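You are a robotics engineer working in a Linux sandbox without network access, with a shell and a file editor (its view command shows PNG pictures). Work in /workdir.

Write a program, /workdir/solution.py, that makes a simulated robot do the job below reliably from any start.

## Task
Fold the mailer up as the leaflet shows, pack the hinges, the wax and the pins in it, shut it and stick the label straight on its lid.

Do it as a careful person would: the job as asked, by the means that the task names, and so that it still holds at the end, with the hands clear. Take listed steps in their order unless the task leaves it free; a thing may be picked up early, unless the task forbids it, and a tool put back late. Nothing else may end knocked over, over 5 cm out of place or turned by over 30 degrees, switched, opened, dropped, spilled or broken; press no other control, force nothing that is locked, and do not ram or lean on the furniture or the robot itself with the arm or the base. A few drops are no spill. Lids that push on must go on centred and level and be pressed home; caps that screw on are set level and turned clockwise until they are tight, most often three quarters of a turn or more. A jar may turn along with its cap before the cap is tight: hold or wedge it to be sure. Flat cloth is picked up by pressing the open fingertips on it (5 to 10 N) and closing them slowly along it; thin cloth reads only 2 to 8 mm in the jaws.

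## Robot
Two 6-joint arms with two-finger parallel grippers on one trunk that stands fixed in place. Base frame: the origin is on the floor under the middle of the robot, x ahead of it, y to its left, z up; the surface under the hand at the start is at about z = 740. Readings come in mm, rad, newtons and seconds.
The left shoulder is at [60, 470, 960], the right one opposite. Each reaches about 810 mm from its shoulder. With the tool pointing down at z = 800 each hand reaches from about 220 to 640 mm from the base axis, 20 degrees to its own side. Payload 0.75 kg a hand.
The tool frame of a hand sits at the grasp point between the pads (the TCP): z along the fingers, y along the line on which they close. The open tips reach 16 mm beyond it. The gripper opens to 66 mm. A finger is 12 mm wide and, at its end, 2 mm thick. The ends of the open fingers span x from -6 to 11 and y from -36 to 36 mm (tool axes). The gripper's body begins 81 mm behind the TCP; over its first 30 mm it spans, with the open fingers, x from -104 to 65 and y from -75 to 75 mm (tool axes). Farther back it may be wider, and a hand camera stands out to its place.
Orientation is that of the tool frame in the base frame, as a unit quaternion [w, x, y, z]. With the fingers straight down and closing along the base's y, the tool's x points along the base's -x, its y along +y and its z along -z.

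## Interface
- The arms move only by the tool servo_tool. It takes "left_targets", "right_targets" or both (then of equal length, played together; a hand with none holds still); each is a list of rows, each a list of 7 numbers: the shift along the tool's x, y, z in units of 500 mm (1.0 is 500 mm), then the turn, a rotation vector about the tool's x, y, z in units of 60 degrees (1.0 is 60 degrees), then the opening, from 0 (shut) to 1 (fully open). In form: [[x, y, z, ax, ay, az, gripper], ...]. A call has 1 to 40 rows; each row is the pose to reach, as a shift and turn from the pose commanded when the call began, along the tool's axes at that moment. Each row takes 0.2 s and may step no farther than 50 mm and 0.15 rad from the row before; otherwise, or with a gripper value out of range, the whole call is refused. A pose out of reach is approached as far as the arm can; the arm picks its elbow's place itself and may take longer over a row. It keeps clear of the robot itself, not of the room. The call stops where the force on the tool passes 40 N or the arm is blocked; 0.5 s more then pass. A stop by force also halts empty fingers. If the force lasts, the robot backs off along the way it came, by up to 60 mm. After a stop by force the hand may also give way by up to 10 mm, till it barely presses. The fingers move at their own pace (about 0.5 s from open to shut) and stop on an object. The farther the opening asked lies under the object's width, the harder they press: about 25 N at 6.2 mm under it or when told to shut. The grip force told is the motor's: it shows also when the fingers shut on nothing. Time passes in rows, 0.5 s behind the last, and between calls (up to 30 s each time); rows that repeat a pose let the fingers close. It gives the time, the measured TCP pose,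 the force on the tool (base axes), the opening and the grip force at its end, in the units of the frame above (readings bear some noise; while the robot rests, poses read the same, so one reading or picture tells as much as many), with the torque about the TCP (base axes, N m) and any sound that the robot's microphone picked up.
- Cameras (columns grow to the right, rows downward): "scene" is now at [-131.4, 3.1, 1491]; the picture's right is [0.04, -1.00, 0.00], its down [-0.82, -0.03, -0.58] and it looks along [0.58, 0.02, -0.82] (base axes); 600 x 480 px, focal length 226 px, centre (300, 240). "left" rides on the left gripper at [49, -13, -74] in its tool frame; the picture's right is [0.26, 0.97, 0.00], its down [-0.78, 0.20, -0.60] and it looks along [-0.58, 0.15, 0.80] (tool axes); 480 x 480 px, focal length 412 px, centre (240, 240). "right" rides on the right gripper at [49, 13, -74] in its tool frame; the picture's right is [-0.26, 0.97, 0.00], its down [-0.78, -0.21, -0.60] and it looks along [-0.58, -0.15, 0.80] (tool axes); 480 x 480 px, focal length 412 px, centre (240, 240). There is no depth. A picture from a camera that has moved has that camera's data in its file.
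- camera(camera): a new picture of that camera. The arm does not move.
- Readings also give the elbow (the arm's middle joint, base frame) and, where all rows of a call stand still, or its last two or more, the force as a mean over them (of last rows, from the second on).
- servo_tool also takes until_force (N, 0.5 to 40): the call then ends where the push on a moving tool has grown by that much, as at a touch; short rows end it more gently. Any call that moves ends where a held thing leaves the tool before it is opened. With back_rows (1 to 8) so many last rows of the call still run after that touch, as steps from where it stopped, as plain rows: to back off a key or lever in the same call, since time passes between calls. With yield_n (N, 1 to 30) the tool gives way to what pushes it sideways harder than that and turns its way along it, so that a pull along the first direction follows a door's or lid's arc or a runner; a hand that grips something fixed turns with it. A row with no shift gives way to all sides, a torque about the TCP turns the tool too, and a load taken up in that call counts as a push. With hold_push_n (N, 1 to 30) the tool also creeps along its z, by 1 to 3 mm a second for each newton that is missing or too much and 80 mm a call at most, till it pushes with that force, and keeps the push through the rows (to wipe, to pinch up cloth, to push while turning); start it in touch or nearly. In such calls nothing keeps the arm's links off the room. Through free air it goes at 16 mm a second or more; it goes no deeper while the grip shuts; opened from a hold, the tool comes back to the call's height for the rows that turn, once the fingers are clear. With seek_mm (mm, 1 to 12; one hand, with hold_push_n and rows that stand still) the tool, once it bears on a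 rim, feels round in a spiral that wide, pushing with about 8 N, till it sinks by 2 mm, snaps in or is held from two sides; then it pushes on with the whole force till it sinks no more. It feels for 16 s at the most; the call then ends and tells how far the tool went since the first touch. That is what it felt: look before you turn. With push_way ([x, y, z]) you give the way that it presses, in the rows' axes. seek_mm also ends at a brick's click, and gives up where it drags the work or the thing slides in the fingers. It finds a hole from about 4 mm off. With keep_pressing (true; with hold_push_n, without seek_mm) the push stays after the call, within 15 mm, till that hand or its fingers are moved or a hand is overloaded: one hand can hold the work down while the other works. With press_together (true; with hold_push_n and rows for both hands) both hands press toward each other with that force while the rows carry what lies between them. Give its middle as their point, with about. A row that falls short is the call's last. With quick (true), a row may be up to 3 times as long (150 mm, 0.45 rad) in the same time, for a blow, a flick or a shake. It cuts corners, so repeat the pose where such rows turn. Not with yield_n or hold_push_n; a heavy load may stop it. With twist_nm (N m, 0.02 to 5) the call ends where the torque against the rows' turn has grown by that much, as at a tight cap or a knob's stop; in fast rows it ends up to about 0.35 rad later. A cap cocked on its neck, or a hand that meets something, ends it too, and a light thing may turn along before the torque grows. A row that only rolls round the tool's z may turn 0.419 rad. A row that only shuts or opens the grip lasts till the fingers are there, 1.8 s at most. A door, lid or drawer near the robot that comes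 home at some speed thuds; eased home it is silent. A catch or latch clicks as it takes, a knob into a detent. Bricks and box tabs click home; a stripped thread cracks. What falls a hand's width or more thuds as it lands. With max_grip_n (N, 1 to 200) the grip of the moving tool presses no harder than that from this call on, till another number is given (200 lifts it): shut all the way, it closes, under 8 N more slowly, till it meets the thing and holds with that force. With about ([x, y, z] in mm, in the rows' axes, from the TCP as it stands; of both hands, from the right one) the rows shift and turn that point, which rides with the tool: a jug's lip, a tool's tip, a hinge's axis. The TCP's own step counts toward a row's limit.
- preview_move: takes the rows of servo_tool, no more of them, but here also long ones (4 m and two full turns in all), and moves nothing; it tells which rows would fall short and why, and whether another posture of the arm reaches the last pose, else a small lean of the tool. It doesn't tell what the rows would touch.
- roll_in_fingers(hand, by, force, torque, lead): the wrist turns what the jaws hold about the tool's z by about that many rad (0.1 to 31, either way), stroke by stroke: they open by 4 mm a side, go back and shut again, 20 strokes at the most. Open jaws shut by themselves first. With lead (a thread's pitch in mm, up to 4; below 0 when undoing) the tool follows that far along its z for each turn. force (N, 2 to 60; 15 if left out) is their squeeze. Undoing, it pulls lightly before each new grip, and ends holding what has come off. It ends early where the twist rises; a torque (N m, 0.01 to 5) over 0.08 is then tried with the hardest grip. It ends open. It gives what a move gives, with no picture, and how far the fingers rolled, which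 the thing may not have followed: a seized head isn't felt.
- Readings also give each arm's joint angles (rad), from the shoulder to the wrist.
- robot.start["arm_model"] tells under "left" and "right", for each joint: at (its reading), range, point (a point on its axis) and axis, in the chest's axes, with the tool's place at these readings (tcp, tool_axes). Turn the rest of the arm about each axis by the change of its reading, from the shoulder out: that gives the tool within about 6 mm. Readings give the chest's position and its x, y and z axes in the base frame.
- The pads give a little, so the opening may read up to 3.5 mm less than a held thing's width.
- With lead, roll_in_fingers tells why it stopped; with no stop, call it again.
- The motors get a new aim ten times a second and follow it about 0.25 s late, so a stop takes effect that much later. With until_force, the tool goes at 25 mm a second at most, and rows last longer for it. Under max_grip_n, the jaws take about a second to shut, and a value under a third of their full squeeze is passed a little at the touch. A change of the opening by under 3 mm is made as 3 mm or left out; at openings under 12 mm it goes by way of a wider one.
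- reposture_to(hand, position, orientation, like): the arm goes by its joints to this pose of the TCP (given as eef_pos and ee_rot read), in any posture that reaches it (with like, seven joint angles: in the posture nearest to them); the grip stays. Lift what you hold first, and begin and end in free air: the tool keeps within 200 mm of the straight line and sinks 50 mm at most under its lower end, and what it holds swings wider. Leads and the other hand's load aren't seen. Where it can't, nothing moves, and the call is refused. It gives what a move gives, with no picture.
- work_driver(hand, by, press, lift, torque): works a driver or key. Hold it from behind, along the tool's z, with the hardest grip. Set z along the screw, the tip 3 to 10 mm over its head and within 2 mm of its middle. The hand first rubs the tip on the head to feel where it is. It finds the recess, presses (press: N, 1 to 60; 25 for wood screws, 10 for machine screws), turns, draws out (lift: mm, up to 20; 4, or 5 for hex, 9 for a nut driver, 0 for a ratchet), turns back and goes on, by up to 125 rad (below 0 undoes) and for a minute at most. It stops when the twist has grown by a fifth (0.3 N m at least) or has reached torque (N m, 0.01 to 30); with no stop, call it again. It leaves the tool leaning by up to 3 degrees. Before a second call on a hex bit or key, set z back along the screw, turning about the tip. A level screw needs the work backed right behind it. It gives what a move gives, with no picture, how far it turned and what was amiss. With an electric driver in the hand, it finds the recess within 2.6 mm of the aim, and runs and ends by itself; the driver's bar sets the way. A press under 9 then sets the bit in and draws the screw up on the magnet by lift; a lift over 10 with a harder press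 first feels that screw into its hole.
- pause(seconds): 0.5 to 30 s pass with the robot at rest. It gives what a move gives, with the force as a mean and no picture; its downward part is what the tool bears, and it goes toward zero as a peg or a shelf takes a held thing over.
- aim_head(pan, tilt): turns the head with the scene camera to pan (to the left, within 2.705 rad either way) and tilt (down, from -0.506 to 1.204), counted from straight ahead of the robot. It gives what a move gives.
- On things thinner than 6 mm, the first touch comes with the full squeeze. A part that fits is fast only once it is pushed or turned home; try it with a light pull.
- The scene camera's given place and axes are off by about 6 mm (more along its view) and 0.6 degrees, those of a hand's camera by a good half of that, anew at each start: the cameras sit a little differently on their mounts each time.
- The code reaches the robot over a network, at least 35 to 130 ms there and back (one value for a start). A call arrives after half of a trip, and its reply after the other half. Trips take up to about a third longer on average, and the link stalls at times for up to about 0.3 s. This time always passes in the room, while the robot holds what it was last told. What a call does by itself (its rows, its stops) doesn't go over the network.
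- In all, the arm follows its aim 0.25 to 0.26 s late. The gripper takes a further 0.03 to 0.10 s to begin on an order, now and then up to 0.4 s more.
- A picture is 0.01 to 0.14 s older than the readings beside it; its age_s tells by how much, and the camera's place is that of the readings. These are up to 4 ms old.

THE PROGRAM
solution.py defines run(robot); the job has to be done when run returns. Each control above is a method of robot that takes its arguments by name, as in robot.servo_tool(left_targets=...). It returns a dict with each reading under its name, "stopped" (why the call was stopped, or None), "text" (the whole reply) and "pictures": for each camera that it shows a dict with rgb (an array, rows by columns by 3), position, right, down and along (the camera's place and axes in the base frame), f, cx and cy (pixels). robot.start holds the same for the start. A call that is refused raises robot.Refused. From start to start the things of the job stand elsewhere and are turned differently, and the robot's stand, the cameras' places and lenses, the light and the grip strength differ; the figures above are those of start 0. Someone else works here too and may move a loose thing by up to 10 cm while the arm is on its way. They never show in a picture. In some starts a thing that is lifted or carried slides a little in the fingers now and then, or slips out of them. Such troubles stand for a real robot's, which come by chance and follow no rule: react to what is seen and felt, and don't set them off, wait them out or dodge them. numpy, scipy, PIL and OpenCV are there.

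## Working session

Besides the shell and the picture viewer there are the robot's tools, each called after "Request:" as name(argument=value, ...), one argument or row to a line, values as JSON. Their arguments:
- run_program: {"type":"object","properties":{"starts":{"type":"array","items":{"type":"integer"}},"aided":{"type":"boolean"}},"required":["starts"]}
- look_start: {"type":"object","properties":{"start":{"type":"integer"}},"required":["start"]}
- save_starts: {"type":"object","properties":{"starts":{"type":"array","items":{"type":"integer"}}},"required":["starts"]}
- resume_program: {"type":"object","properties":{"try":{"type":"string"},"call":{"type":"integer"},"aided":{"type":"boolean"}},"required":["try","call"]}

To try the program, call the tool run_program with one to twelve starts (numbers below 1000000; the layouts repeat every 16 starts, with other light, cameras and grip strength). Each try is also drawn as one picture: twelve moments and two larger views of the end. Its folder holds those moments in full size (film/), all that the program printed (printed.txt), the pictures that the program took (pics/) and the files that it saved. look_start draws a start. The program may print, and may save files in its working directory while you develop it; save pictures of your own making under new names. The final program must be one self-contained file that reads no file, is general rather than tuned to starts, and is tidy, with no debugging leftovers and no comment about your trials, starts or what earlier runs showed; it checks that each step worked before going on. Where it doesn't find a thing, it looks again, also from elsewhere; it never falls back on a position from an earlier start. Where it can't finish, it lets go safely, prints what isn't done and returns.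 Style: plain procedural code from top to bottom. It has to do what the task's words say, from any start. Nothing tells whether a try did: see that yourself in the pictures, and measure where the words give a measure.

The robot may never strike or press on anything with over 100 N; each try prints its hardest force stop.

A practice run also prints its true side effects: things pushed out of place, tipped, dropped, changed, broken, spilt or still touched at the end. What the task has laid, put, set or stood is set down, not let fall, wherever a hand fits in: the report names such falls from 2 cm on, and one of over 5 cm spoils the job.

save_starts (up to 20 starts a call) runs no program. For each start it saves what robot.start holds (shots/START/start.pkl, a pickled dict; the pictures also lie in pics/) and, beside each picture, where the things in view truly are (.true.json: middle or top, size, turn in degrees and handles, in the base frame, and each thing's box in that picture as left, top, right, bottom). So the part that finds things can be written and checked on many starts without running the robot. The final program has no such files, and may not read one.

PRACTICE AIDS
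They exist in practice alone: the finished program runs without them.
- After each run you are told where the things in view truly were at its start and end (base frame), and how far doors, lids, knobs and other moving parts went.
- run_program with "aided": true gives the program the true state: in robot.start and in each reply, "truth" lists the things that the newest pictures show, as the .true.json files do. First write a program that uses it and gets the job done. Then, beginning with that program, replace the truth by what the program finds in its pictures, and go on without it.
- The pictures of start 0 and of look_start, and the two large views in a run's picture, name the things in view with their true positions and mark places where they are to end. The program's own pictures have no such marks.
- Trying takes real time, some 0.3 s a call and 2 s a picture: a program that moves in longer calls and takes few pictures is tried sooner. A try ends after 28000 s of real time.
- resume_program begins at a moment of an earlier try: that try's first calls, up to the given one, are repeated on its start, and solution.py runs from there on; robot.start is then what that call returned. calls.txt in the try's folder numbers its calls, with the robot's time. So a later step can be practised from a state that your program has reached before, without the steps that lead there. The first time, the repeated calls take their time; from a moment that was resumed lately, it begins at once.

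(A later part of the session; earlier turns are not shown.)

```bash
cd /workdir; ls dev | head -100; wc dev/p*.py; ls runs | tail -5; ls runs/125* 
```

```text
a1.py
b1.py
b2.py
bak122
base0.py
c1.py
c2.py
c3.pkl
c3.py
c4.py
c5.py
c6.py
c7.py
c8.py
c9.py
cal1.py
cals.pkl
clr.py
crop.py
dbg.py
e1.py
ed.py
err0.py
err1.py
err2.py
est.py
ev.pkl
ev.py
f1.py
f2.py
f3.py
f4.py
f5.py
f6.py
f7.py
fit0.py
g.sh
geo.py
hd.sh
i1.py
i2.py
i3.py
i4.py
i5.py
j1.py
j2.py
j3.py
j4.py
j5.py
j6.py
j7.py
j8.py
j9.py
k1.py
k2.py
k3.py
k4.py
kin.py
l1.py
l2.py
l3.py
l4.py
l5.py
l6.py
l7.py
l8.py
l9.py
lg.sh
mark_123.pkl
mk.sh
mont.py
off.py
old_p3.txt
p1_kin.py
p2_move.py
p3_model.py
p40_see.py
p45_shape.py
p5_plan.py
p6_jobs.py
p7_look.py
p8_fold.py
p90_pack.py
p91_label.py
p99_run.py
pn.py
q1.py
q2.py
q3.py
q4.py
rl.py
s1.txt
s2.txt
sim.py
sm.py
stiff.py
t0.py
t1.py
t2.py
t3.py
   147    802   4907 dev/p1_kin.py
   199   1243   9072 dev/p2_move.py
    80    632   4162 dev/p3_model.py
   281   1888  14752 dev/p40_see.py
   150   1328   9500 dev/p45_shape.py
   152   1288   8965 dev/p5_plan.py
   281   2676  17033 dev/p6_jobs.py
   129    939   6920 dev/p7_look.py
   405   2376  17998 dev/p8_fold.py
   172   1148   8359 dev/p90_pack.py
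   277   1813  13256 dev/p91_label.py
    38    190   1789 dev/p99_run.py
    14    142    975 dev/pn.py
  2325  16465 117688 total
125_start86
125_start87
125_start88
125_start91
125_start95
runs/125_start100:
calls.txt
film
film.png
lidup_1391.png
log.txt
mark_0.pkl
mark_1043.pkl
mark_1116.pkl
mark_1194.pkl
mark_1221.pkl
mark_1246.pkl
mark_1300.pkl
mark_135.pkl
mark_1374.pkl
mark_1438.pkl
mark_1464.pkl
mark_1515.pkl
mark_1544.pkl
mark_1601.pkl
mark_179.pkl
mark_301.pkl
mark_37.pkl
mark_374.pkl
mark_465.pkl
mark_507.pkl
mark_555.pkl
mark_620.pkl
mark_669.pkl
mark_704.pkl
mark_781.pkl
mark_817.pkl
mark_836.pkl
mark_927.pkl
pics
printed.txt
snap_1506.pkl
snap_1510.pkl
snap_1515.pkl
snap_1544.pkl
snap_1601.pkl
solution.py
views_0179.pkl
views_0208.pkl
views_0234.pkl
views_0258.pkl
views_0301.pkl
views_0322.pkl
views_0350.pkl
views_0374.pkl
views_0400.pkl
views_0425.pkl
views_0465.pkl
views_0507.pkl
views_0529.pkl
views_0555.pkl
views_0573.pkl
views_0594.pkl
views_0620.pkl
views_0636.pkl
views_0669.pkl
views_0704.pkl
views_0726.pkl
views_0748.pkl
views_0781.pkl
views_0817.pkl
views_0836.pkl
views_0852.pkl
views_0927.pkl
views_0945.pkl
views_0963.pkl
views_1043.pkl
views_1061.pkl
views_1116.pkl
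views_1136.pkl
views_1194.pkl
views_1268.pkl
views_1300.pkl
views_1319.pkl
views_1374.pkl
views_1438.pkl
views_1464.pkl
views_1488.pkl

runs/125_start104:
calls.txt
film
film.png
lidup_1563.png
log.txt
mark_0.pkl
mark_1014.pkl
mark_1118.pkl
mark_1200.pkl
mark_1262.pkl
mark_1319.pkl
mark_1376.pkl
mark_1421.pkl
mark_1445.pkl
mark_1477.pkl
mark_1538.pkl
mark_1615.pkl
mark_1641.pkl
mark_1693.pkl
mark_1720.pkl
mark_1784.pkl
mark_192.pkl
mark_237.pkl
mark_337.pkl
mark_39.pkl
mark_413.pkl
mark_430.pkl
mark_442.pkl
mark_539.pkl
mark_586.pkl
mark_654.pkl
mark_708.pkl
mark_760.pkl
mark_835.pkl
mark_870.pkl
mark_910.pkl
pics
printed.txt
snap_1687.pkl
snap_1691.pkl
snap_1693.pkl
snap_1720.pkl
snap_1784.pkl
solution.py
views_0110.pkl
views_0140.pkl
views_0168.pkl
views_0192.pkl
views_0237.pkl
views_0263.pkl
views_0288.pkl
views_0337.pkl
views_0356.pkl
views_0386.pkl
views_0413.pkl
views_0442.pkl
views_0467.pkl
views_0500.pkl
views_0539.pkl
views_0561.pkl
views_0586.pkl
views_0607.pkl
views_0627.pkl
views_0654.pkl
views_0674.pkl
views_0708.pkl
views_0728.pkl
views_0760.pkl
views_0783.pkl
views_0803.pkl
views_0835.pkl
views_0870.pkl
views_0889.pkl
views_0910.pkl
views_0925.pkl
views_1014.pkl
views_1033.pkl
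views_1118.pkl
views_1137.pkl
views_1200.pkl
views_1262.pkl
views_1319.pkl
views_1376.pkl
views_1397.pkl
views_1477.pkl
views_1494.pkl
views_1538.pkl
views_1615.pkl
views_1641.pkl
views_1664.pkl

runs/125_start76:
calls.txt
film
film.png
lidup_1238.png
log.txt
mark_0.pkl
mark_1064.pkl
mark_1094.pkl
mark_1123.pkl
mark_1156.pkl
mark_1219.pkl
mark_1283.pkl
mark_1309.pkl
mark_1383.pkl
mark_1410.pkl
mark_1470.pkl
mark_161.pkl
mark_207.pkl
mark_276.pkl
mark_351.pkl
mark_376.pkl
mark_41.pkl
mark_469.pkl
mark_515.pkl
mark_540.pkl
mark_576.pkl
mark_633.pkl
mark_689.pkl
mark_724.pkl
mark_744.pkl
mark_835.pkl
mark_929.pkl
mark_986.pkl
pics
printed.txt
snap_1374.pkl
snap_1379.pkl
snap_1383.pkl
snap_1410.pkl
snap_1470.pkl
solution.py
views_0109.pkl
views_0136.pkl
views_0161.pkl
views_0207.pkl
views_0231.pkl
views_0276.pkl
views_0299.pkl
views_0325.pkl
views_0351.pkl
views_0376.pkl
views_0401.pkl
views_0422.pkl
views_0469.pkl
views_0490.pkl
views_0515.pkl
views_0540.pkl
views_0576.pkl
views_0598.pkl
views_0633.pkl
views_0655.pkl
views_0689.pkl
views_0724.pkl
views_0744.pkl
views_0759.pkl
views_0835.pkl
views_0852.pkl
views_0929.pkl
views_0986.pkl
views_1006.pkl
views_1064.pkl
views_1156.pkl
views_1175.pkl
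views_1219.pkl
views_1283.pkl
views_1309.pkl
views_1334.pkl
views_1355.pkl

runs/125_start78:
calls.txt
film
film.png
lidup_1241.png
log.txt
mark_0.pkl
mark_1000.pkl
mark_1069.pkl
mark_1092.pkl
mark_1120.pkl
mark_113.pkl
mark_1153.pkl
mark_1224.pkl
mark_1294.pkl
mark_1325.pkl
mark_1356.pkl
mark_1383.pkl
mark_1443.pkl
mark_158.pkl
mark_333.pkl
mark_39.pkl
mark_440.pkl
mark_481.pkl
mark_509.pkl
mark_543.pkl
mark_597.pkl
mark_671.pkl
mark_719.pkl
mark_737.pkl
mark_827.pkl
mark_921.pkl
pics
printed.txt
snap_1351.pkl
snap_1354.pkl
snap_1356.pkl
snap_1383.pkl
snap_1443.pkl
solution.py
views_0158.pkl
views_0183.pkl
views_0211.pkl
views_0232.pkl
views_0260.pkl
views_0287.pkl
views_0333.pkl
views_0351.pkl
views_0371.pkl
views_0395.pkl
views_0440.pkl
views_0458.pkl
views_0481.pkl
views_0509.pkl
views_0543.pkl
views_0561.pkl
views_0597.pkl
views_0621.pkl
views_0639.pkl
views_0671.pkl
views_0685.pkl
views_0719.pkl
views_0737.pkl
views_0753.pkl
views_0827.pkl
views_0845.pkl
views_0921.pkl
views_0943.pkl
views_1000.pkl
views_1069.pkl
views_1153.pkl
views_1171.pkl
views_1224.pkl
views_1294.pkl
views_1325.pkl

runs/125_start79:
calls.txt
film
film.png
log.txt
mark_0.pkl
mark_163.pkl
mark_208.pkl
mark_273.pkl
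mark_341.pkl
mark_40.pkl
mark_544.pkl
mark_592.pkl
mark_640.pkl
pics
printed.txt
solution.py
views_0102.pkl
views_0128.pkl
views_0135.pkl
views_0163.pkl
views_0208.pkl
views_0232.pkl
views_0273.pkl
views_0294.pkl
views_0317.pkl
views_0341.pkl
views_0365.pkl
views_0392.pkl
views_0411.pkl
views_0438.pkl
views_0466.pkl
views_0472.pkl
views_0496.pkl
views_0544.pkl
views_0592.pkl
views_0640.pkl

runs/125_start80:
calls.txt
film
film.png
lidup_1324.png
log.txt
mark_0.pkl
mark_1015.pkl
mark_1073.pkl
mark_1154.pkl
mark_1180.pkl
mark_1208.pkl
mark_1242.pkl
mark_1306.pkl
mark_137.pkl
mark_1382.pkl
mark_1412.pkl
mark_1465.pkl
mark_1494.pkl
mark_1557.pkl
mark_181.pkl
mark_330.pkl
mark_40.pkl
mark_426.pkl
mark_513.pkl
mark_557.pkl
mark_598.pkl
mark_625.pkl
mark_656.pkl
mark_713.pkl
mark_771.pkl
mark_806.pkl
mark_825.pkl
mark_923.pkl
pics
printed.txt
snap_1456.pkl
snap_1461.pkl
snap_1465.pkl
snap_1494.pkl
snap_1557.pkl
solution.py
views_0181.pkl
views_0208.pkl
views_0230.pkl
views_0258.pkl
views_0283.pkl
views_0330.pkl
views_0348.pkl
views_0373.pkl
views_0400.pkl
views_0426.pkl
views_0449.pkl
views_0472.pkl
views_0513.pkl
views_0557.pkl
views_0574.pkl
views_0598.pkl
views_0625.pkl
views_0656.pkl
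views_0678.pkl
views_0713.pkl
views_0736.pkl
views_0771.pkl
views_0806.pkl
views_0825.pkl
views_0840.pkl
views_0923.pkl
views_0940.pkl
views_1015.pkl
views_1073.pkl
views_1094.pkl
views_1154.pkl
views_1242.pkl
views_1262.pkl
views_1306.pkl
views_1382.pkl
views_1412.pkl
views_1436.pkl

runs/125_start84:
calls.txt
film
film.png
log.txt
mark_0.pkl
mark_129.pkl
mark_173.pkl
mark_302.pkl
mark_39.pkl
mark_406.pkl
mark_498.pkl
mark_540.pkl
mark_583.pkl
pics
printed.txt
solution.py
views_0173.pkl
views_0202.pkl
views_0230.pkl
views_0257.pkl
views_0302.pkl
views_0324.pkl
views_0352.pkl
views_0380.pkl
views_0406.pkl
views_0433.pkl
views_0458.pkl
views_0498.pkl
views_0540.pkl
views_0583.pkl

runs/125_start86:
calls.txt
film
film.png
log.txt
mark_0.pkl
mark_156.pkl
mark_208.pkl
mark_251.pkl
mark_359.pkl
mark_40.pkl
mark_429.pkl
mark_519.pkl
mark_560.pkl
mark_625.pkl
mark_680.pkl
mark_712.pkl
mark_789.pkl
mark_807.pkl
mark_821.pkl
pics
printed.txt
solution.py
views_0137.pkl
views_0173.pkl
views_0179.pkl
views_0208.pkl
views_0251.pkl
views_0278.pkl
views_0306.pkl
views_0359.pkl
views_0378.pkl
views_0405.pkl
views_0429.pkl
views_0455.pkl
views_0480.pkl
views_0519.pkl
views_0539.pkl
views_0560.pkl
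views_0581.pkl
views_0602.pkl
views_0625.pkl
views_0646.pkl
views_0680.pkl
views_0712.pkl
views_0731.pkl
views_0751.pkl
views_0789.pkl

runs/125_start87:
calls.txt
film
film.png
lidup_1349.png
log.txt
mark_0.pkl
mark_1063.pkl
mark_1136.pkl
mark_1177.pkl
mark_1205.pkl
mark_1249.pkl
mark_1323.pkl
mark_1407.pkl
mark_1431.pkl
mark_144.pkl
mark_1465.pkl
mark_1492.pkl
mark_1555.pkl
mark_190.pkl
mark_321.pkl
mark_38.pkl
mark_389.pkl
mark_500.pkl
mark_540.pkl
mark_585.pkl
mark_664.pkl
mark_695.pkl
mark_748.pkl
mark_783.pkl
mark_801.pkl
mark_893.pkl
mark_994.pkl
pics
printed.txt
snap_1456.pkl
snap_1460.pkl
snap_1465.pkl
snap_1492.pkl
snap_1555.pkl
solution.py
views_0190.pkl
views_0220.pkl
views_0226.pkl
views_0251.pkl
views_0277.pkl
views_0321.pkl
views_0340.pkl
views_0368.pkl
views_0389.pkl
views_0411.pkl
views_0432.pkl
views_0456.pkl
views_0500.pkl
views_0517.pkl
views_0540.pkl
views_0562.pkl
views_0585.pkl
views_0609.pkl
views_0629.pkl
views_0664.pkl
views_0695.pkl
views_0715.pkl
views_0748.pkl
views_0783.pkl
views_0801.pkl
views_0816.pkl
views_0893.pkl
views_0910.pkl
views_0994.pkl
views_1006.pkl
views_1063.pkl
views_1080.pkl
views_1136.pkl
views_1151.pkl
views_1249.pkl
views_1271.pkl
views_1323.pkl
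views_1407.pkl
views_1431.pkl

runs/125_start88:
calls.txt
film
film.png
lidup_1645.png
log.txt
mark_0.pkl
mark_1003.pkl
mark_1107.pkl
mark_1198.pkl
mark_1256.pkl
mark_1310.pkl
mark_1366.pkl
mark_1428.pkl
mark_1465.pkl
mark_1489.pkl
mark_1544.pkl
mark_1627.pkl
mark_1699.pkl
mark_1723.pkl
mark_1780.pkl
mark_1809.pkl
mark_1866.pkl
mark_217.pkl
mark_262.pkl
mark_359.pkl
mark_41.pkl
mark_505.pkl
mark_547.pkl
mark_590.pkl
mark_655.pkl
mark_677.pkl
mark_734.pkl
mark_770.pkl
mark_841.pkl
mark_870.pkl
mark_909.pkl
pics
printed.txt
snap_1770.pkl
snap_1775.pkl
snap_1780.pkl
snap_1809.pkl
snap_1866.pkl
solution.py
views_0112.pkl
views_0141.pkl
views_0161.pkl
views_0189.pkl
views_0217.pkl
views_0262.pkl
views_0284.pkl
views_0309.pkl
views_0359.pkl
views_0379.pkl
views_0408.pkl
views_0433.pkl
views_0464.pkl
views_0505.pkl
views_0547.pkl
views_0565.pkl
views_0590.pkl
views_0609.pkl
views_0629.pkl
views_0655.pkl
views_0677.pkl
views_0697.pkl
views_0734.pkl
views_0770.pkl
views_0788.pkl
views_0809.pkl
views_0841.pkl
views_0870.pkl
views_0888.pkl
views_0909.pkl
views_0923.pkl
views_1003.pkl
views_1023.pkl
views_1107.pkl
views_1128.pkl
views_1198.pkl
views_1256.pkl
views_1310.pkl
views_1366.pkl
views_1428.pkl
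views_1445.pkl
views_1513.pkl
views_1544.pkl
views_1560.pkl
views_1585.pkl
views_1627.pkl
views_1699.pkl
views_1723.pkl
views_1748.pkl

runs/125_start91:
calls.txt
film
film.png
lidup_1423.png
log.txt
mark_0.pkl
mark_1010.pkl
mark_1089.pkl
mark_114.pkl
mark_1177.pkl
mark_1253.pkl
mark_1279.pkl
mark_1304.pkl
mark_1335.pkl
mark_1404.pkl
mark_1477.pkl
mark_1501.pkl
mark_159.pkl
mark_1595.pkl
mark_1621.pkl
mark_1687.pkl
mark_231.pkl
mark_305.pkl
mark_322.pkl
mark_406.pkl
mark_42.pkl
mark_445.pkl
mark_489.pkl
mark_554.pkl
mark_610.pkl
mark_644.pkl
mark_719.pkl
mark_776.pkl
mark_796.pkl
mark_908.pkl
pics
printed.txt
snap_1585.pkl
snap_1590.pkl
snap_1595.pkl
snap_1621.pkl
snap_1687.pkl
solution.py
views_0084.pkl
views_0114.pkl
views_0159.pkl
views_0185.pkl
views_0231.pkl
views_0252.pkl
views_0279.pkl
views_0305.pkl
views_0334.pkl
views_0363.pkl
views_0406.pkl
views_0445.pkl
views_0466.pkl
views_0489.pkl
views_0508.pkl
views_0528.pkl
views_0554.pkl
views_0574.pkl
views_0610.pkl
views_0644.pkl
views_0663.pkl
views_0684.pkl
views_0719.pkl
views_0739.pkl
views_0776.pkl
views_0794.pkl
views_0811.pkl
views_0827.pkl
views_0908.pkl
views_0928.pkl
views_1010.pkl
views_1030.pkl
views_1089.pkl
views_1107.pkl
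views_1177.pkl
views_1197.pkl
views_1253.pkl
views_1335.pkl
views_1355.pkl
views_1404.pkl
views_1477.pkl
views_1501.pkl
views_1527.pkl
views_1547.pkl
views_1565.pkl

runs/125_start95:
calls.txt
film
film.png
lidup_1296.png
log.txt
mark_0.pkl
mark_1045.pkl
mark_1125.pkl
mark_1154.pkl
mark_1182.pkl
mark_1213.pkl
mark_1278.pkl
mark_1350.pkl
mark_1375.pkl
mark_1426.pkl
mark_1454.pkl
mark_1514.pkl
mark_164.pkl
mark_209.pkl
mark_278.pkl
mark_352.pkl
mark_41.pkl
mark_433.pkl
mark_481.pkl
mark_541.pkl
mark_598.pkl
mark_629.pkl
mark_705.pkl
mark_755.pkl
mark_776.pkl
mark_869.pkl
mark_970.pkl
pics
printed.txt
snap_1417.pkl
snap_1421.pkl
snap_1426.pkl
snap_1454.pkl
snap_1514.pkl
solution.py
views_0110.pkl
views_0138.pkl
views_0164.pkl
views_0209.pkl
views_0236.pkl
views_0278.pkl
views_0301.pkl
views_0330.pkl
views_0352.pkl
views_0375.pkl
views_0397.pkl
views_0433.pkl
views_0455.pkl
views_0481.pkl
views_0501.pkl
views_0517.pkl
views_0541.pkl
views_0561.pkl
views_0598.pkl
views_0629.pkl
views_0651.pkl
views_0667.pkl
views_0705.pkl
views_0722.pkl
views_0755.pkl
views_0776.pkl
views_0791.pkl
views_0869.pkl
views_0891.pkl
views_0970.pkl
views_0990.pkl
views_1045.pkl
views_1064.pkl
views_1125.pkl
views_1213.pkl
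views_1234.pkl
views_1278.pkl
views_1350.pkl
views_1375.pkl
views_1398.pkl
```

```bash
cd /workdir/dev; cat p1_kin.py p2_move.py
```

```text
from functools import lru_cache

import numpy as np
import cv2
from scipy.ndimage import map_coordinates, uniform_filter
from scipy.optimize import least_squares
from scipy.spatial import cKDTree
from scipy.spatial.transform import Rotation as Rot

HANDS = ('left', 'right')
SIDE = {'left': 1, 'right': -1}
TABLE = 740.0
UP = np.array([0.0, 0.0, 1.0])
DOWN = np.diag([-1.0, 1.0, -1.0])
JOINTS = [0, 1, 3, 4, 5, 6]
STIFFNESS = np.array([50.0, 265.0, 227.0, 14.0, 40.0, 10.0])
LAG = np.radians([0.14, 0.75, 0.44, 0.18, 0.18, 0.16])
TIP = np.array([2.0, 0.0, 16.0])
BODY = np.array([(x, y, z) for xs, ys, zs in (((-18, 25), (-76, 76), (-100, -76)), ((62,), (-25, 25), (-92, -74)), ((-108,), (-28, 0, 28), (-138, -98)), ((-25, 29), (-58, 58), (-48,)))
                 for x in xs for y in ys for z in zs], float)
S = {}


class Failed(Exception):
    pass


class Bumped(Exception):
    pass


def unit(v):
    v = np.asarray(v, float)
    return v / np.linalg.norm(v)


def expm(v):
    return cv2.Rodrigues(np.asarray(v, float))[0]


def logm(R):
    return Rot.from_matrix(R).as_rotvec()


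def turn(axis, degrees):
    return expm(unit(axis) * np.radians(degrees))


def rot_y(a):
    c, s, R = np.cos(a), np.sin(a), np.zeros(np.shape(a) + (3, 3))
    R[..., 1, 1], R[..., 0, 0], R[..., 2, 2], R[..., 0, 2], R[..., 2, 0] = 1, c, c, s, -s
    return R


def rot_z(a):
    c, s, R = np.cos(a), np.sin(a), np.zeros(np.shape(a) + (3, 3))
    R[..., 2, 2], R[..., 0, 0], R[..., 1, 1], R[..., 1, 0], R[..., 0, 1] = 1, c, c, s, -s
    return R


def wrap(a, period=2 * np.pi):
    return (a + period / 2) % period - period / 2


def frame(z, x_hint):
    z = unit(z)
    x = unit(np.asarray(x_hint, float) - z * np.dot(x_hint, z))
    return np.array([x, np.cross(z, x), z]).T


def shoulder(h):
    return np.array([60.0, 470.0 * SIDE[h], 960.0])


def fk(h, q):
    s = -SIDE[h]
    upper = rot_z(s * q[0]) @ rot_y(q[1])
    fore = upper @ rot_y(q[2])
    R = fore @ rot_z(s * q[3]) @ rot_y(q[4]) @ rot_z(s * q[5])
    return shoulder(h) + upper @ [59.55, 0, 300] + 300 * fore[:, 2] + 200 * R[:, 2], R


def ik(h, p, R, like=None):
    """Joint angles for one pose or an array of poses; with like, the solution nearest to those angles."""
    s = -SIDE[h]
    x, y, z = np.moveaxis(p - 200 * R[..., 2] - shoulder(h), -1, 0)
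    upper, crank = np.hypot(59.55, 300), np.arctan2(59.55, 300)
    bend = np.arccos(np.clip((x * x + y * y + z * z - upper ** 2 - 300 ** 2) / (600 * upper), -1, 1))
    waist = np.arctan2(y, x)
    lean = np.arctan2(np.hypot(x, y), z) - np.arctan2(300 * np.sin(bend), upper + 300 * np.cos(bend)) - crank
    W = (rot_z(waist) @ rot_y(lean + bend + crank)).swapaxes(-1, -2) @ R
    a, b, c = np.arctan2(W[..., 1, 2], W[..., 0, 2]), np.arccos(np.clip(W[..., 2, 2], -1, 1)), np.arctan2(W[..., 2, 1], -W[..., 2, 0])
    q = np.stack([s * waist, lean, bend + crank, s * a, b, s * c], -1)
    if like is None:
        return q
    both = [q, q * [1, 1, 1, 1, -1, 1] + [0, 0, 0, np.pi, 0, np.pi]]
    return min((like + wrap(x - like) for x in both), key=lambda x: np.abs(x - like).sum())


def true_fk(h, q, cal=None):
    """The tool's real pose at these joint readings; cal holds joint zeros, shoulder and camera mount errors."""
    cal = S['cal'][h] if cal is None else cal
    p, R = fk(h, q + cal[:6])
    B = expm(cal[9:12])
    return B @ (p - shoulder(h)) + shoulder(h) + cal[6:9], B @ R


def true_ik(h, p, R, like=None):
    cal = S['cal'][h]
    B = expm(cal[9:12])
    near = None if like is None else like + cal[:6]
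    return ik(h, B.T @ (p - shoulder(h) - cal[6:9]) + shoulder(h), B.T @ R, near) - cal[:6]


def read_pose(reply, h):
    w, x, y, z = reply[h + '_ee_rot']
    return np.array(reply[h + '_eef_pos'], float), Rot.from_quat([x, y, z, w]).as_matrix()


def joints(h, reply=None):
    reply = S['reply'] if reply is None else reply
    return ik(h, *read_pose(reply, h), np.array(reply[h + '_joint angles'])[JOINTS])


def where(h, point=TIP):
    p, R = true_fk(h, joints(h))
    return p + R @ point


def sag(q):
    """How far the arm's own weight bends its joints."""
    elbow, forearm = 0.06 * np.cos(q[1]) + 0.3 * np.sin(q[1]), 0.3 * np.sin(q[1] + q[2])
    return np.array([0.04, 1.25 + 15 * elbow + 3 * forearm, 0.87 + 3 * forearm, 0, 0, 0]) / STIFFNESS


def jacobian(h, q, point=np.zeros(3)):
    """How a point of the tool moves (mm) and the tool turns for each joint's radian."""
    s = -SIDE[h]
    upper = rot_z(s * q[0]) @ rot_y(q[1])
    fore = upper @ rot_y(q[2])
    rolled = fore @ rot_z(s * q[3])
    p, R = fk(h, q)
    elbow, wrist = shoulder(h) + upper @ [59.55, 0, 300], p - 200 * R[:, 2]
    axes = np.array([s * UP, upper[:, 1], upper[:, 1], s * fore[:, 2], rolled[:, 1], s * R[:, 2]])
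    pivots = np.array([shoulder(h), shoulder(h), elbow, wrist, wrist, wrist])
    return np.vstack([np.cross(axes, p + R @ point - pivots).T, axes.T])


def begin(robot):
    S.update(robot=robot, reply=robot.start, cal={'scene': np.zeros(6)}, places=[], clicks=0, unsure=set(), trained=[], pinched=[], items={},
             seen={panel: 0.0 for panel in PANELS}, outcomes=[], fast=[], label_grip=None, bumped=False,
             green={name: np.array([-0.18, -0.1]) for name in PRIOR}, warmth={name: [] for name in PRIOR},
             dice=np.random.default_rng(1), sent={}, aim={}, grip={}, push={}, way={}, trim={}, bent={}, mount={})
    for h in HANDS:
        p, R = read_pose(robot.start, h)
        pic = robot.start['pictures'][h]
        S['cal'][h] = np.zeros(18)
        S['grip'][h], S['way'][h], S['trim'][h] = 1.0, np.zeros(6), np.zeros(6)
        S['mount'][h] = (R.T @ (pic['position'] - p), R.T @ pic_axes(pic))
        take_stock(h)


def take_stock(h):
    """At the start and after a stop, a hand's command is known only roughly, from where the hand is."""
    S['aim'][h], S['push'][h], S['bent'][h] = joints(h), np.zeros(3), np.zeros(6)
    S['sent'][h] = fk(h, S['aim'][h] - 0.75 * sag(S['aim'][h]))
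    S['unsure'].add(h)


def set_anew(h):
    """In free air: gives the robot a command that is known exactly."""
    q = S['aim'][h] - sag(S['aim'][h])
    p, R = S['sent'][h] = fk(h, q)
    call('reposture_to', hand=h, position=p.tolist(), orientation=np.roll(Rot.from_matrix(R).as_quat(), 1).tolist(), like=np.insert(q, 2, 0).tolist())
    S['unsure'].remove(h)


def call(tool, **arguments):
    """Uses one of the robot's controls, keeps its readings, and counts the clicks that were heard."""
    S['reply'] = getattr(S['robot'], tool)(**arguments)
    S['clicks'] += S['reply']['text'].count('click')
    return S['reply']


def pic_axes(pic):
    return Rot.from_matrix(np.array([pic['right'], pic['down'], pic['along']]).T).as_matrix()


def aimed(h):
    return true_fk(h, S['aim'][h])


def at(point, R, tool_point=TIP, grip=None, push=(0, 0, 0)):
    """A way point: a point of the tool at a point of the room, pushing there with a force (N)."""
    return np.asarray(point, float) - R @ tool_point, R, grip, np.asarray(push, float), tool_point


def trace(h, points, step, after=None):
    """Rows of joint angles, opening and extra deflection along straight lines through the way points."""
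    q, grip, push = after[:3] if after else (S['aim'][h], S['grip'][h], S['push'][h])
    p, R = true_fk(h, q)
    rows = []
    for p1, R1, grip1, push1, tool_point in points:
        spin = logm(R.T @ R1)
        a, b = p + R @ tool_point, p1 + R1 @ tool_point
        n = int(np.ceil(max(1, np.linalg.norm(b - a) / step, np.linalg.norm(spin) / min(0.11, step / 120), np.linalg.norm(push1 - push) / 4)))
        grip = grip if grip1 is None else grip1
        for t in np.arange(1, n + 1) / n:
            Rt, force = R @ expm(spin * t), push + (push1 - push) * t
            q = true_ik(h, a + (b - a) * t - Rt @ tool_point, Rt, q)
            rows.append((q, grip, force, jacobian(h, q, tool_point)[:3].T @ force / 1000 / STIFFNESS))
        p, R, push = p1, R1, push1
    return rows


def bearable(h, q, way, deflection):
    """The share of a push that can be given without a stop for force, since the joints' friction counts toward that."""
    friction, push = 1000 * np.linalg.lstsq(jacobian(h, q).T, (STIFFNESS * [LAG * way, deflection]).T, rcond=None)[0][:3].T
    return next((share for share in (1, 0.9, 0.8, 0.7, 0.6) if np.linalg.norm(friction + share * push) < 33), 0.5)


def lead(h, rows):
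    """Poses to command for the rows: each joint is led by the lag that its friction causes, and by what its weight and the push bend it."""
    (p0, R0), q0, bent, way, steps = S['sent'][h], S['aim'][h], S['bent'][h], S['way'][h], []
    for (q, grip, force, deflection), (next_q, *_) in zip(rows, rows[1:] + rows[-1:]):
        motion = 3 * (next_q - q0) if force.any() else q - q0
        way = np.clip(way + (motion + 0.3 * (deflection - bent)) / np.radians(0.06), -1, 1)
        p, R = fk(h, q + way * LAG - sag(q) + S['trim'][h] + deflection * bearable(h, q, way, deflection))
        spin = logm(R0.T @ R)
        n = int(max(np.linalg.norm(p - p0) / 48, np.linalg.norm(spin) / 0.145)) + 1
        steps += [(p0 + (p - p0) * t, R0 @ expm(spin * t), min(float(grip), 1)) for t in np.arange(1, n + 1) / n]
        p0, R0, q0, bent = p, R, q, deflection
    S['aim'][h], S['way'][h], S['grip'][h], S['push'][h], S['bent'][h] = q, way, grip, force, bent
    return steps


def play(rows, **options):
    """Sends each hand its rows, spread over the same time. Tells whether all were played."""
    steps = {h: lead(h, rows[h]) for h in rows}
    count = max(map(len, steps.values()))
    for first in range(0, count, 40):
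        targets = {}
        for h in steps:
            (p0, R0), part = S['sent'][h], [steps[h][k * len(steps[h]) // count] for k in range(first, min(first + 40, count))]
            targets[h + '_targets'] = [[*map(float, R0.T @ (p - p0) / 500), *map(float, logm(R0.T @ R) / np.radians(60)), grip] for p, R, grip in part]
            S['sent'][h] = part[-1][:2]
        reply = call('servo_tool', **targets, **options)
        if reply['stopped'] or 'short by' in reply['text']:
            return halted(rows, reply)
    return True


def halted(moving, reply):
    """A hand that lost what it held or fell short can go on; a stop by force is a bump."""
    stop = reply['stopped'] or ''
    for h in HANDS:
        if h in moving or h in stop:
            take_stock(h)
        elif stop:
            S['unsure'].add(h)
    if 'limit' in stop or 'blocked' in stop:
        raise Bumped(stop)
    return False


def together(points, step=9):
    return play({h: trace(h, points[h], step) for h in points})


def move(h, *points, step=25, **options):
    return play({h: trace(h, points, step)}, **options)


def settle(h, tolerance=0.8, tries=3):
    """In free air: steers the joints on to their aim."""
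    goal = S['aim'][h]
    for k in range(tries):
        q = joints(h)
        if np.linalg.norm(fk(h, goal)[0] - fk(h, q)[0]) < tolerance:
            break
        short = np.sign(goal - q) == np.sign(S['way'][h])
        S['trim'][h] = S['trim'][h] + np.clip(goal - q, -0.02, 0.02) * short
        S['aim'][h] = q
        play({h: [(goal, S['grip'][h], np.zeros(3), np.zeros(6))]})
    S['trim'][h] = np.zeros(6)


def jaws(h, width, force=200):
    """Only opens or shuts the grip, and gives the opening that it comes to."""
    S['grip'][h] = width / 66
    return call('servo_tool', **{h + '_targets': [[0, 0, 0, 0, 0, 0, width / 66]]}, max_grip_n=force)[h + '_gripper_width']


def wait(seconds):
    call('pause', seconds=seconds)


def crossing(h, start, end, lift, like=None):
    """The poses from one pose to another as the joints turn evenly, each lifted as much as a rule asks; and the angles without the lift."""
    q0, q1 = (true_ik(h, p + UP * max(lift(p, R), 0), R, q) for (p, R, *_), q in ((start, like), (end, None)))
    n = int(np.ceil(max(1, np.abs(q1 - q0) @ [14, 12, 10, 8, 8, 7.5] * 0.75, np.abs(q1 - q0).max() * 9)))
    middles = np.linspace(q0, q1, n + 1)
    p, R = map(np.array, zip(*[true_fk(h, q) for q in middles]))
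    lifts = list(map(lift, p, R)) - 12.0 * np.maximum(np.abs(np.arange(n + 1)[:, None] - np.arange(n + 1)) - 1, 0)
    return p + np.maximum(lifts.max(1), 0)[:, None] * UP, R, middles


def travel(h, *points, lift=None, step=25, **options):
    """Rises till the hand is over all that is near, crosses by turning the joints, and comes down through the way points."""
    height = max(card_points()[:, 2].max() + 25, TABLE + 110)
    lift = lift or (lambda p, R: height - (p + np.vstack([BODY, TIP]) @ R.T)[:, 2].min())
    first, *poses = zip(*crossing(h, aimed(h), points[0], lift, S['aim'][h]))
    clear = at(*first[:2], np.zeros(3))
    if h in S['unsure']:
        move(h, clear)
        set_anew(h)
    grip = S['grip'][h] if points[0][2] is None else points[0][2]
    rows = trace(h, [clear], 30) + [(true_ik(h, *pose), grip, np.zeros(3), np.zeros(6)) for pose in poses]
    return play({h: rows + trace(h, points, step, rows[-1])}, **options)


def has_label(h):
    return h == 'right' and S['label_grip'] is not None


def park(h):
    home = at([230, 480 * SIDE[h], 1060], DOWN, grip=float(not has_label(h)))
    if np.linalg.norm(aimed(h)[0] - home[0]) > 25:
        travel(h, home)


def back_out():
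    """Both hands let go (but not of the label), draw back the way they point, and park."""
    S['bumped'] = True
    for h in sorted(HANDS, key=lambda hand: -where(hand)[2]):
        for _ in range(3):
            try:
                p, R = true_fk(h, joints(h))
                S['trim'][h] = np.zeros(6)
                if p[2] < TABLE + 220:
                    jaws(h, 0 if has_label(h) else min(S['reply'][h + '_gripper_width'] + 12, 66))
                    move(h, at(p - 3 * R[:, 2], R, np.zeros(3)), at(p - 60 * R[:, 2] + 20 * UP, R, np.zeros(3)), step=12)
                park(h)
                break
            except (Bumped, S['robot'].Refused):
                pass
```

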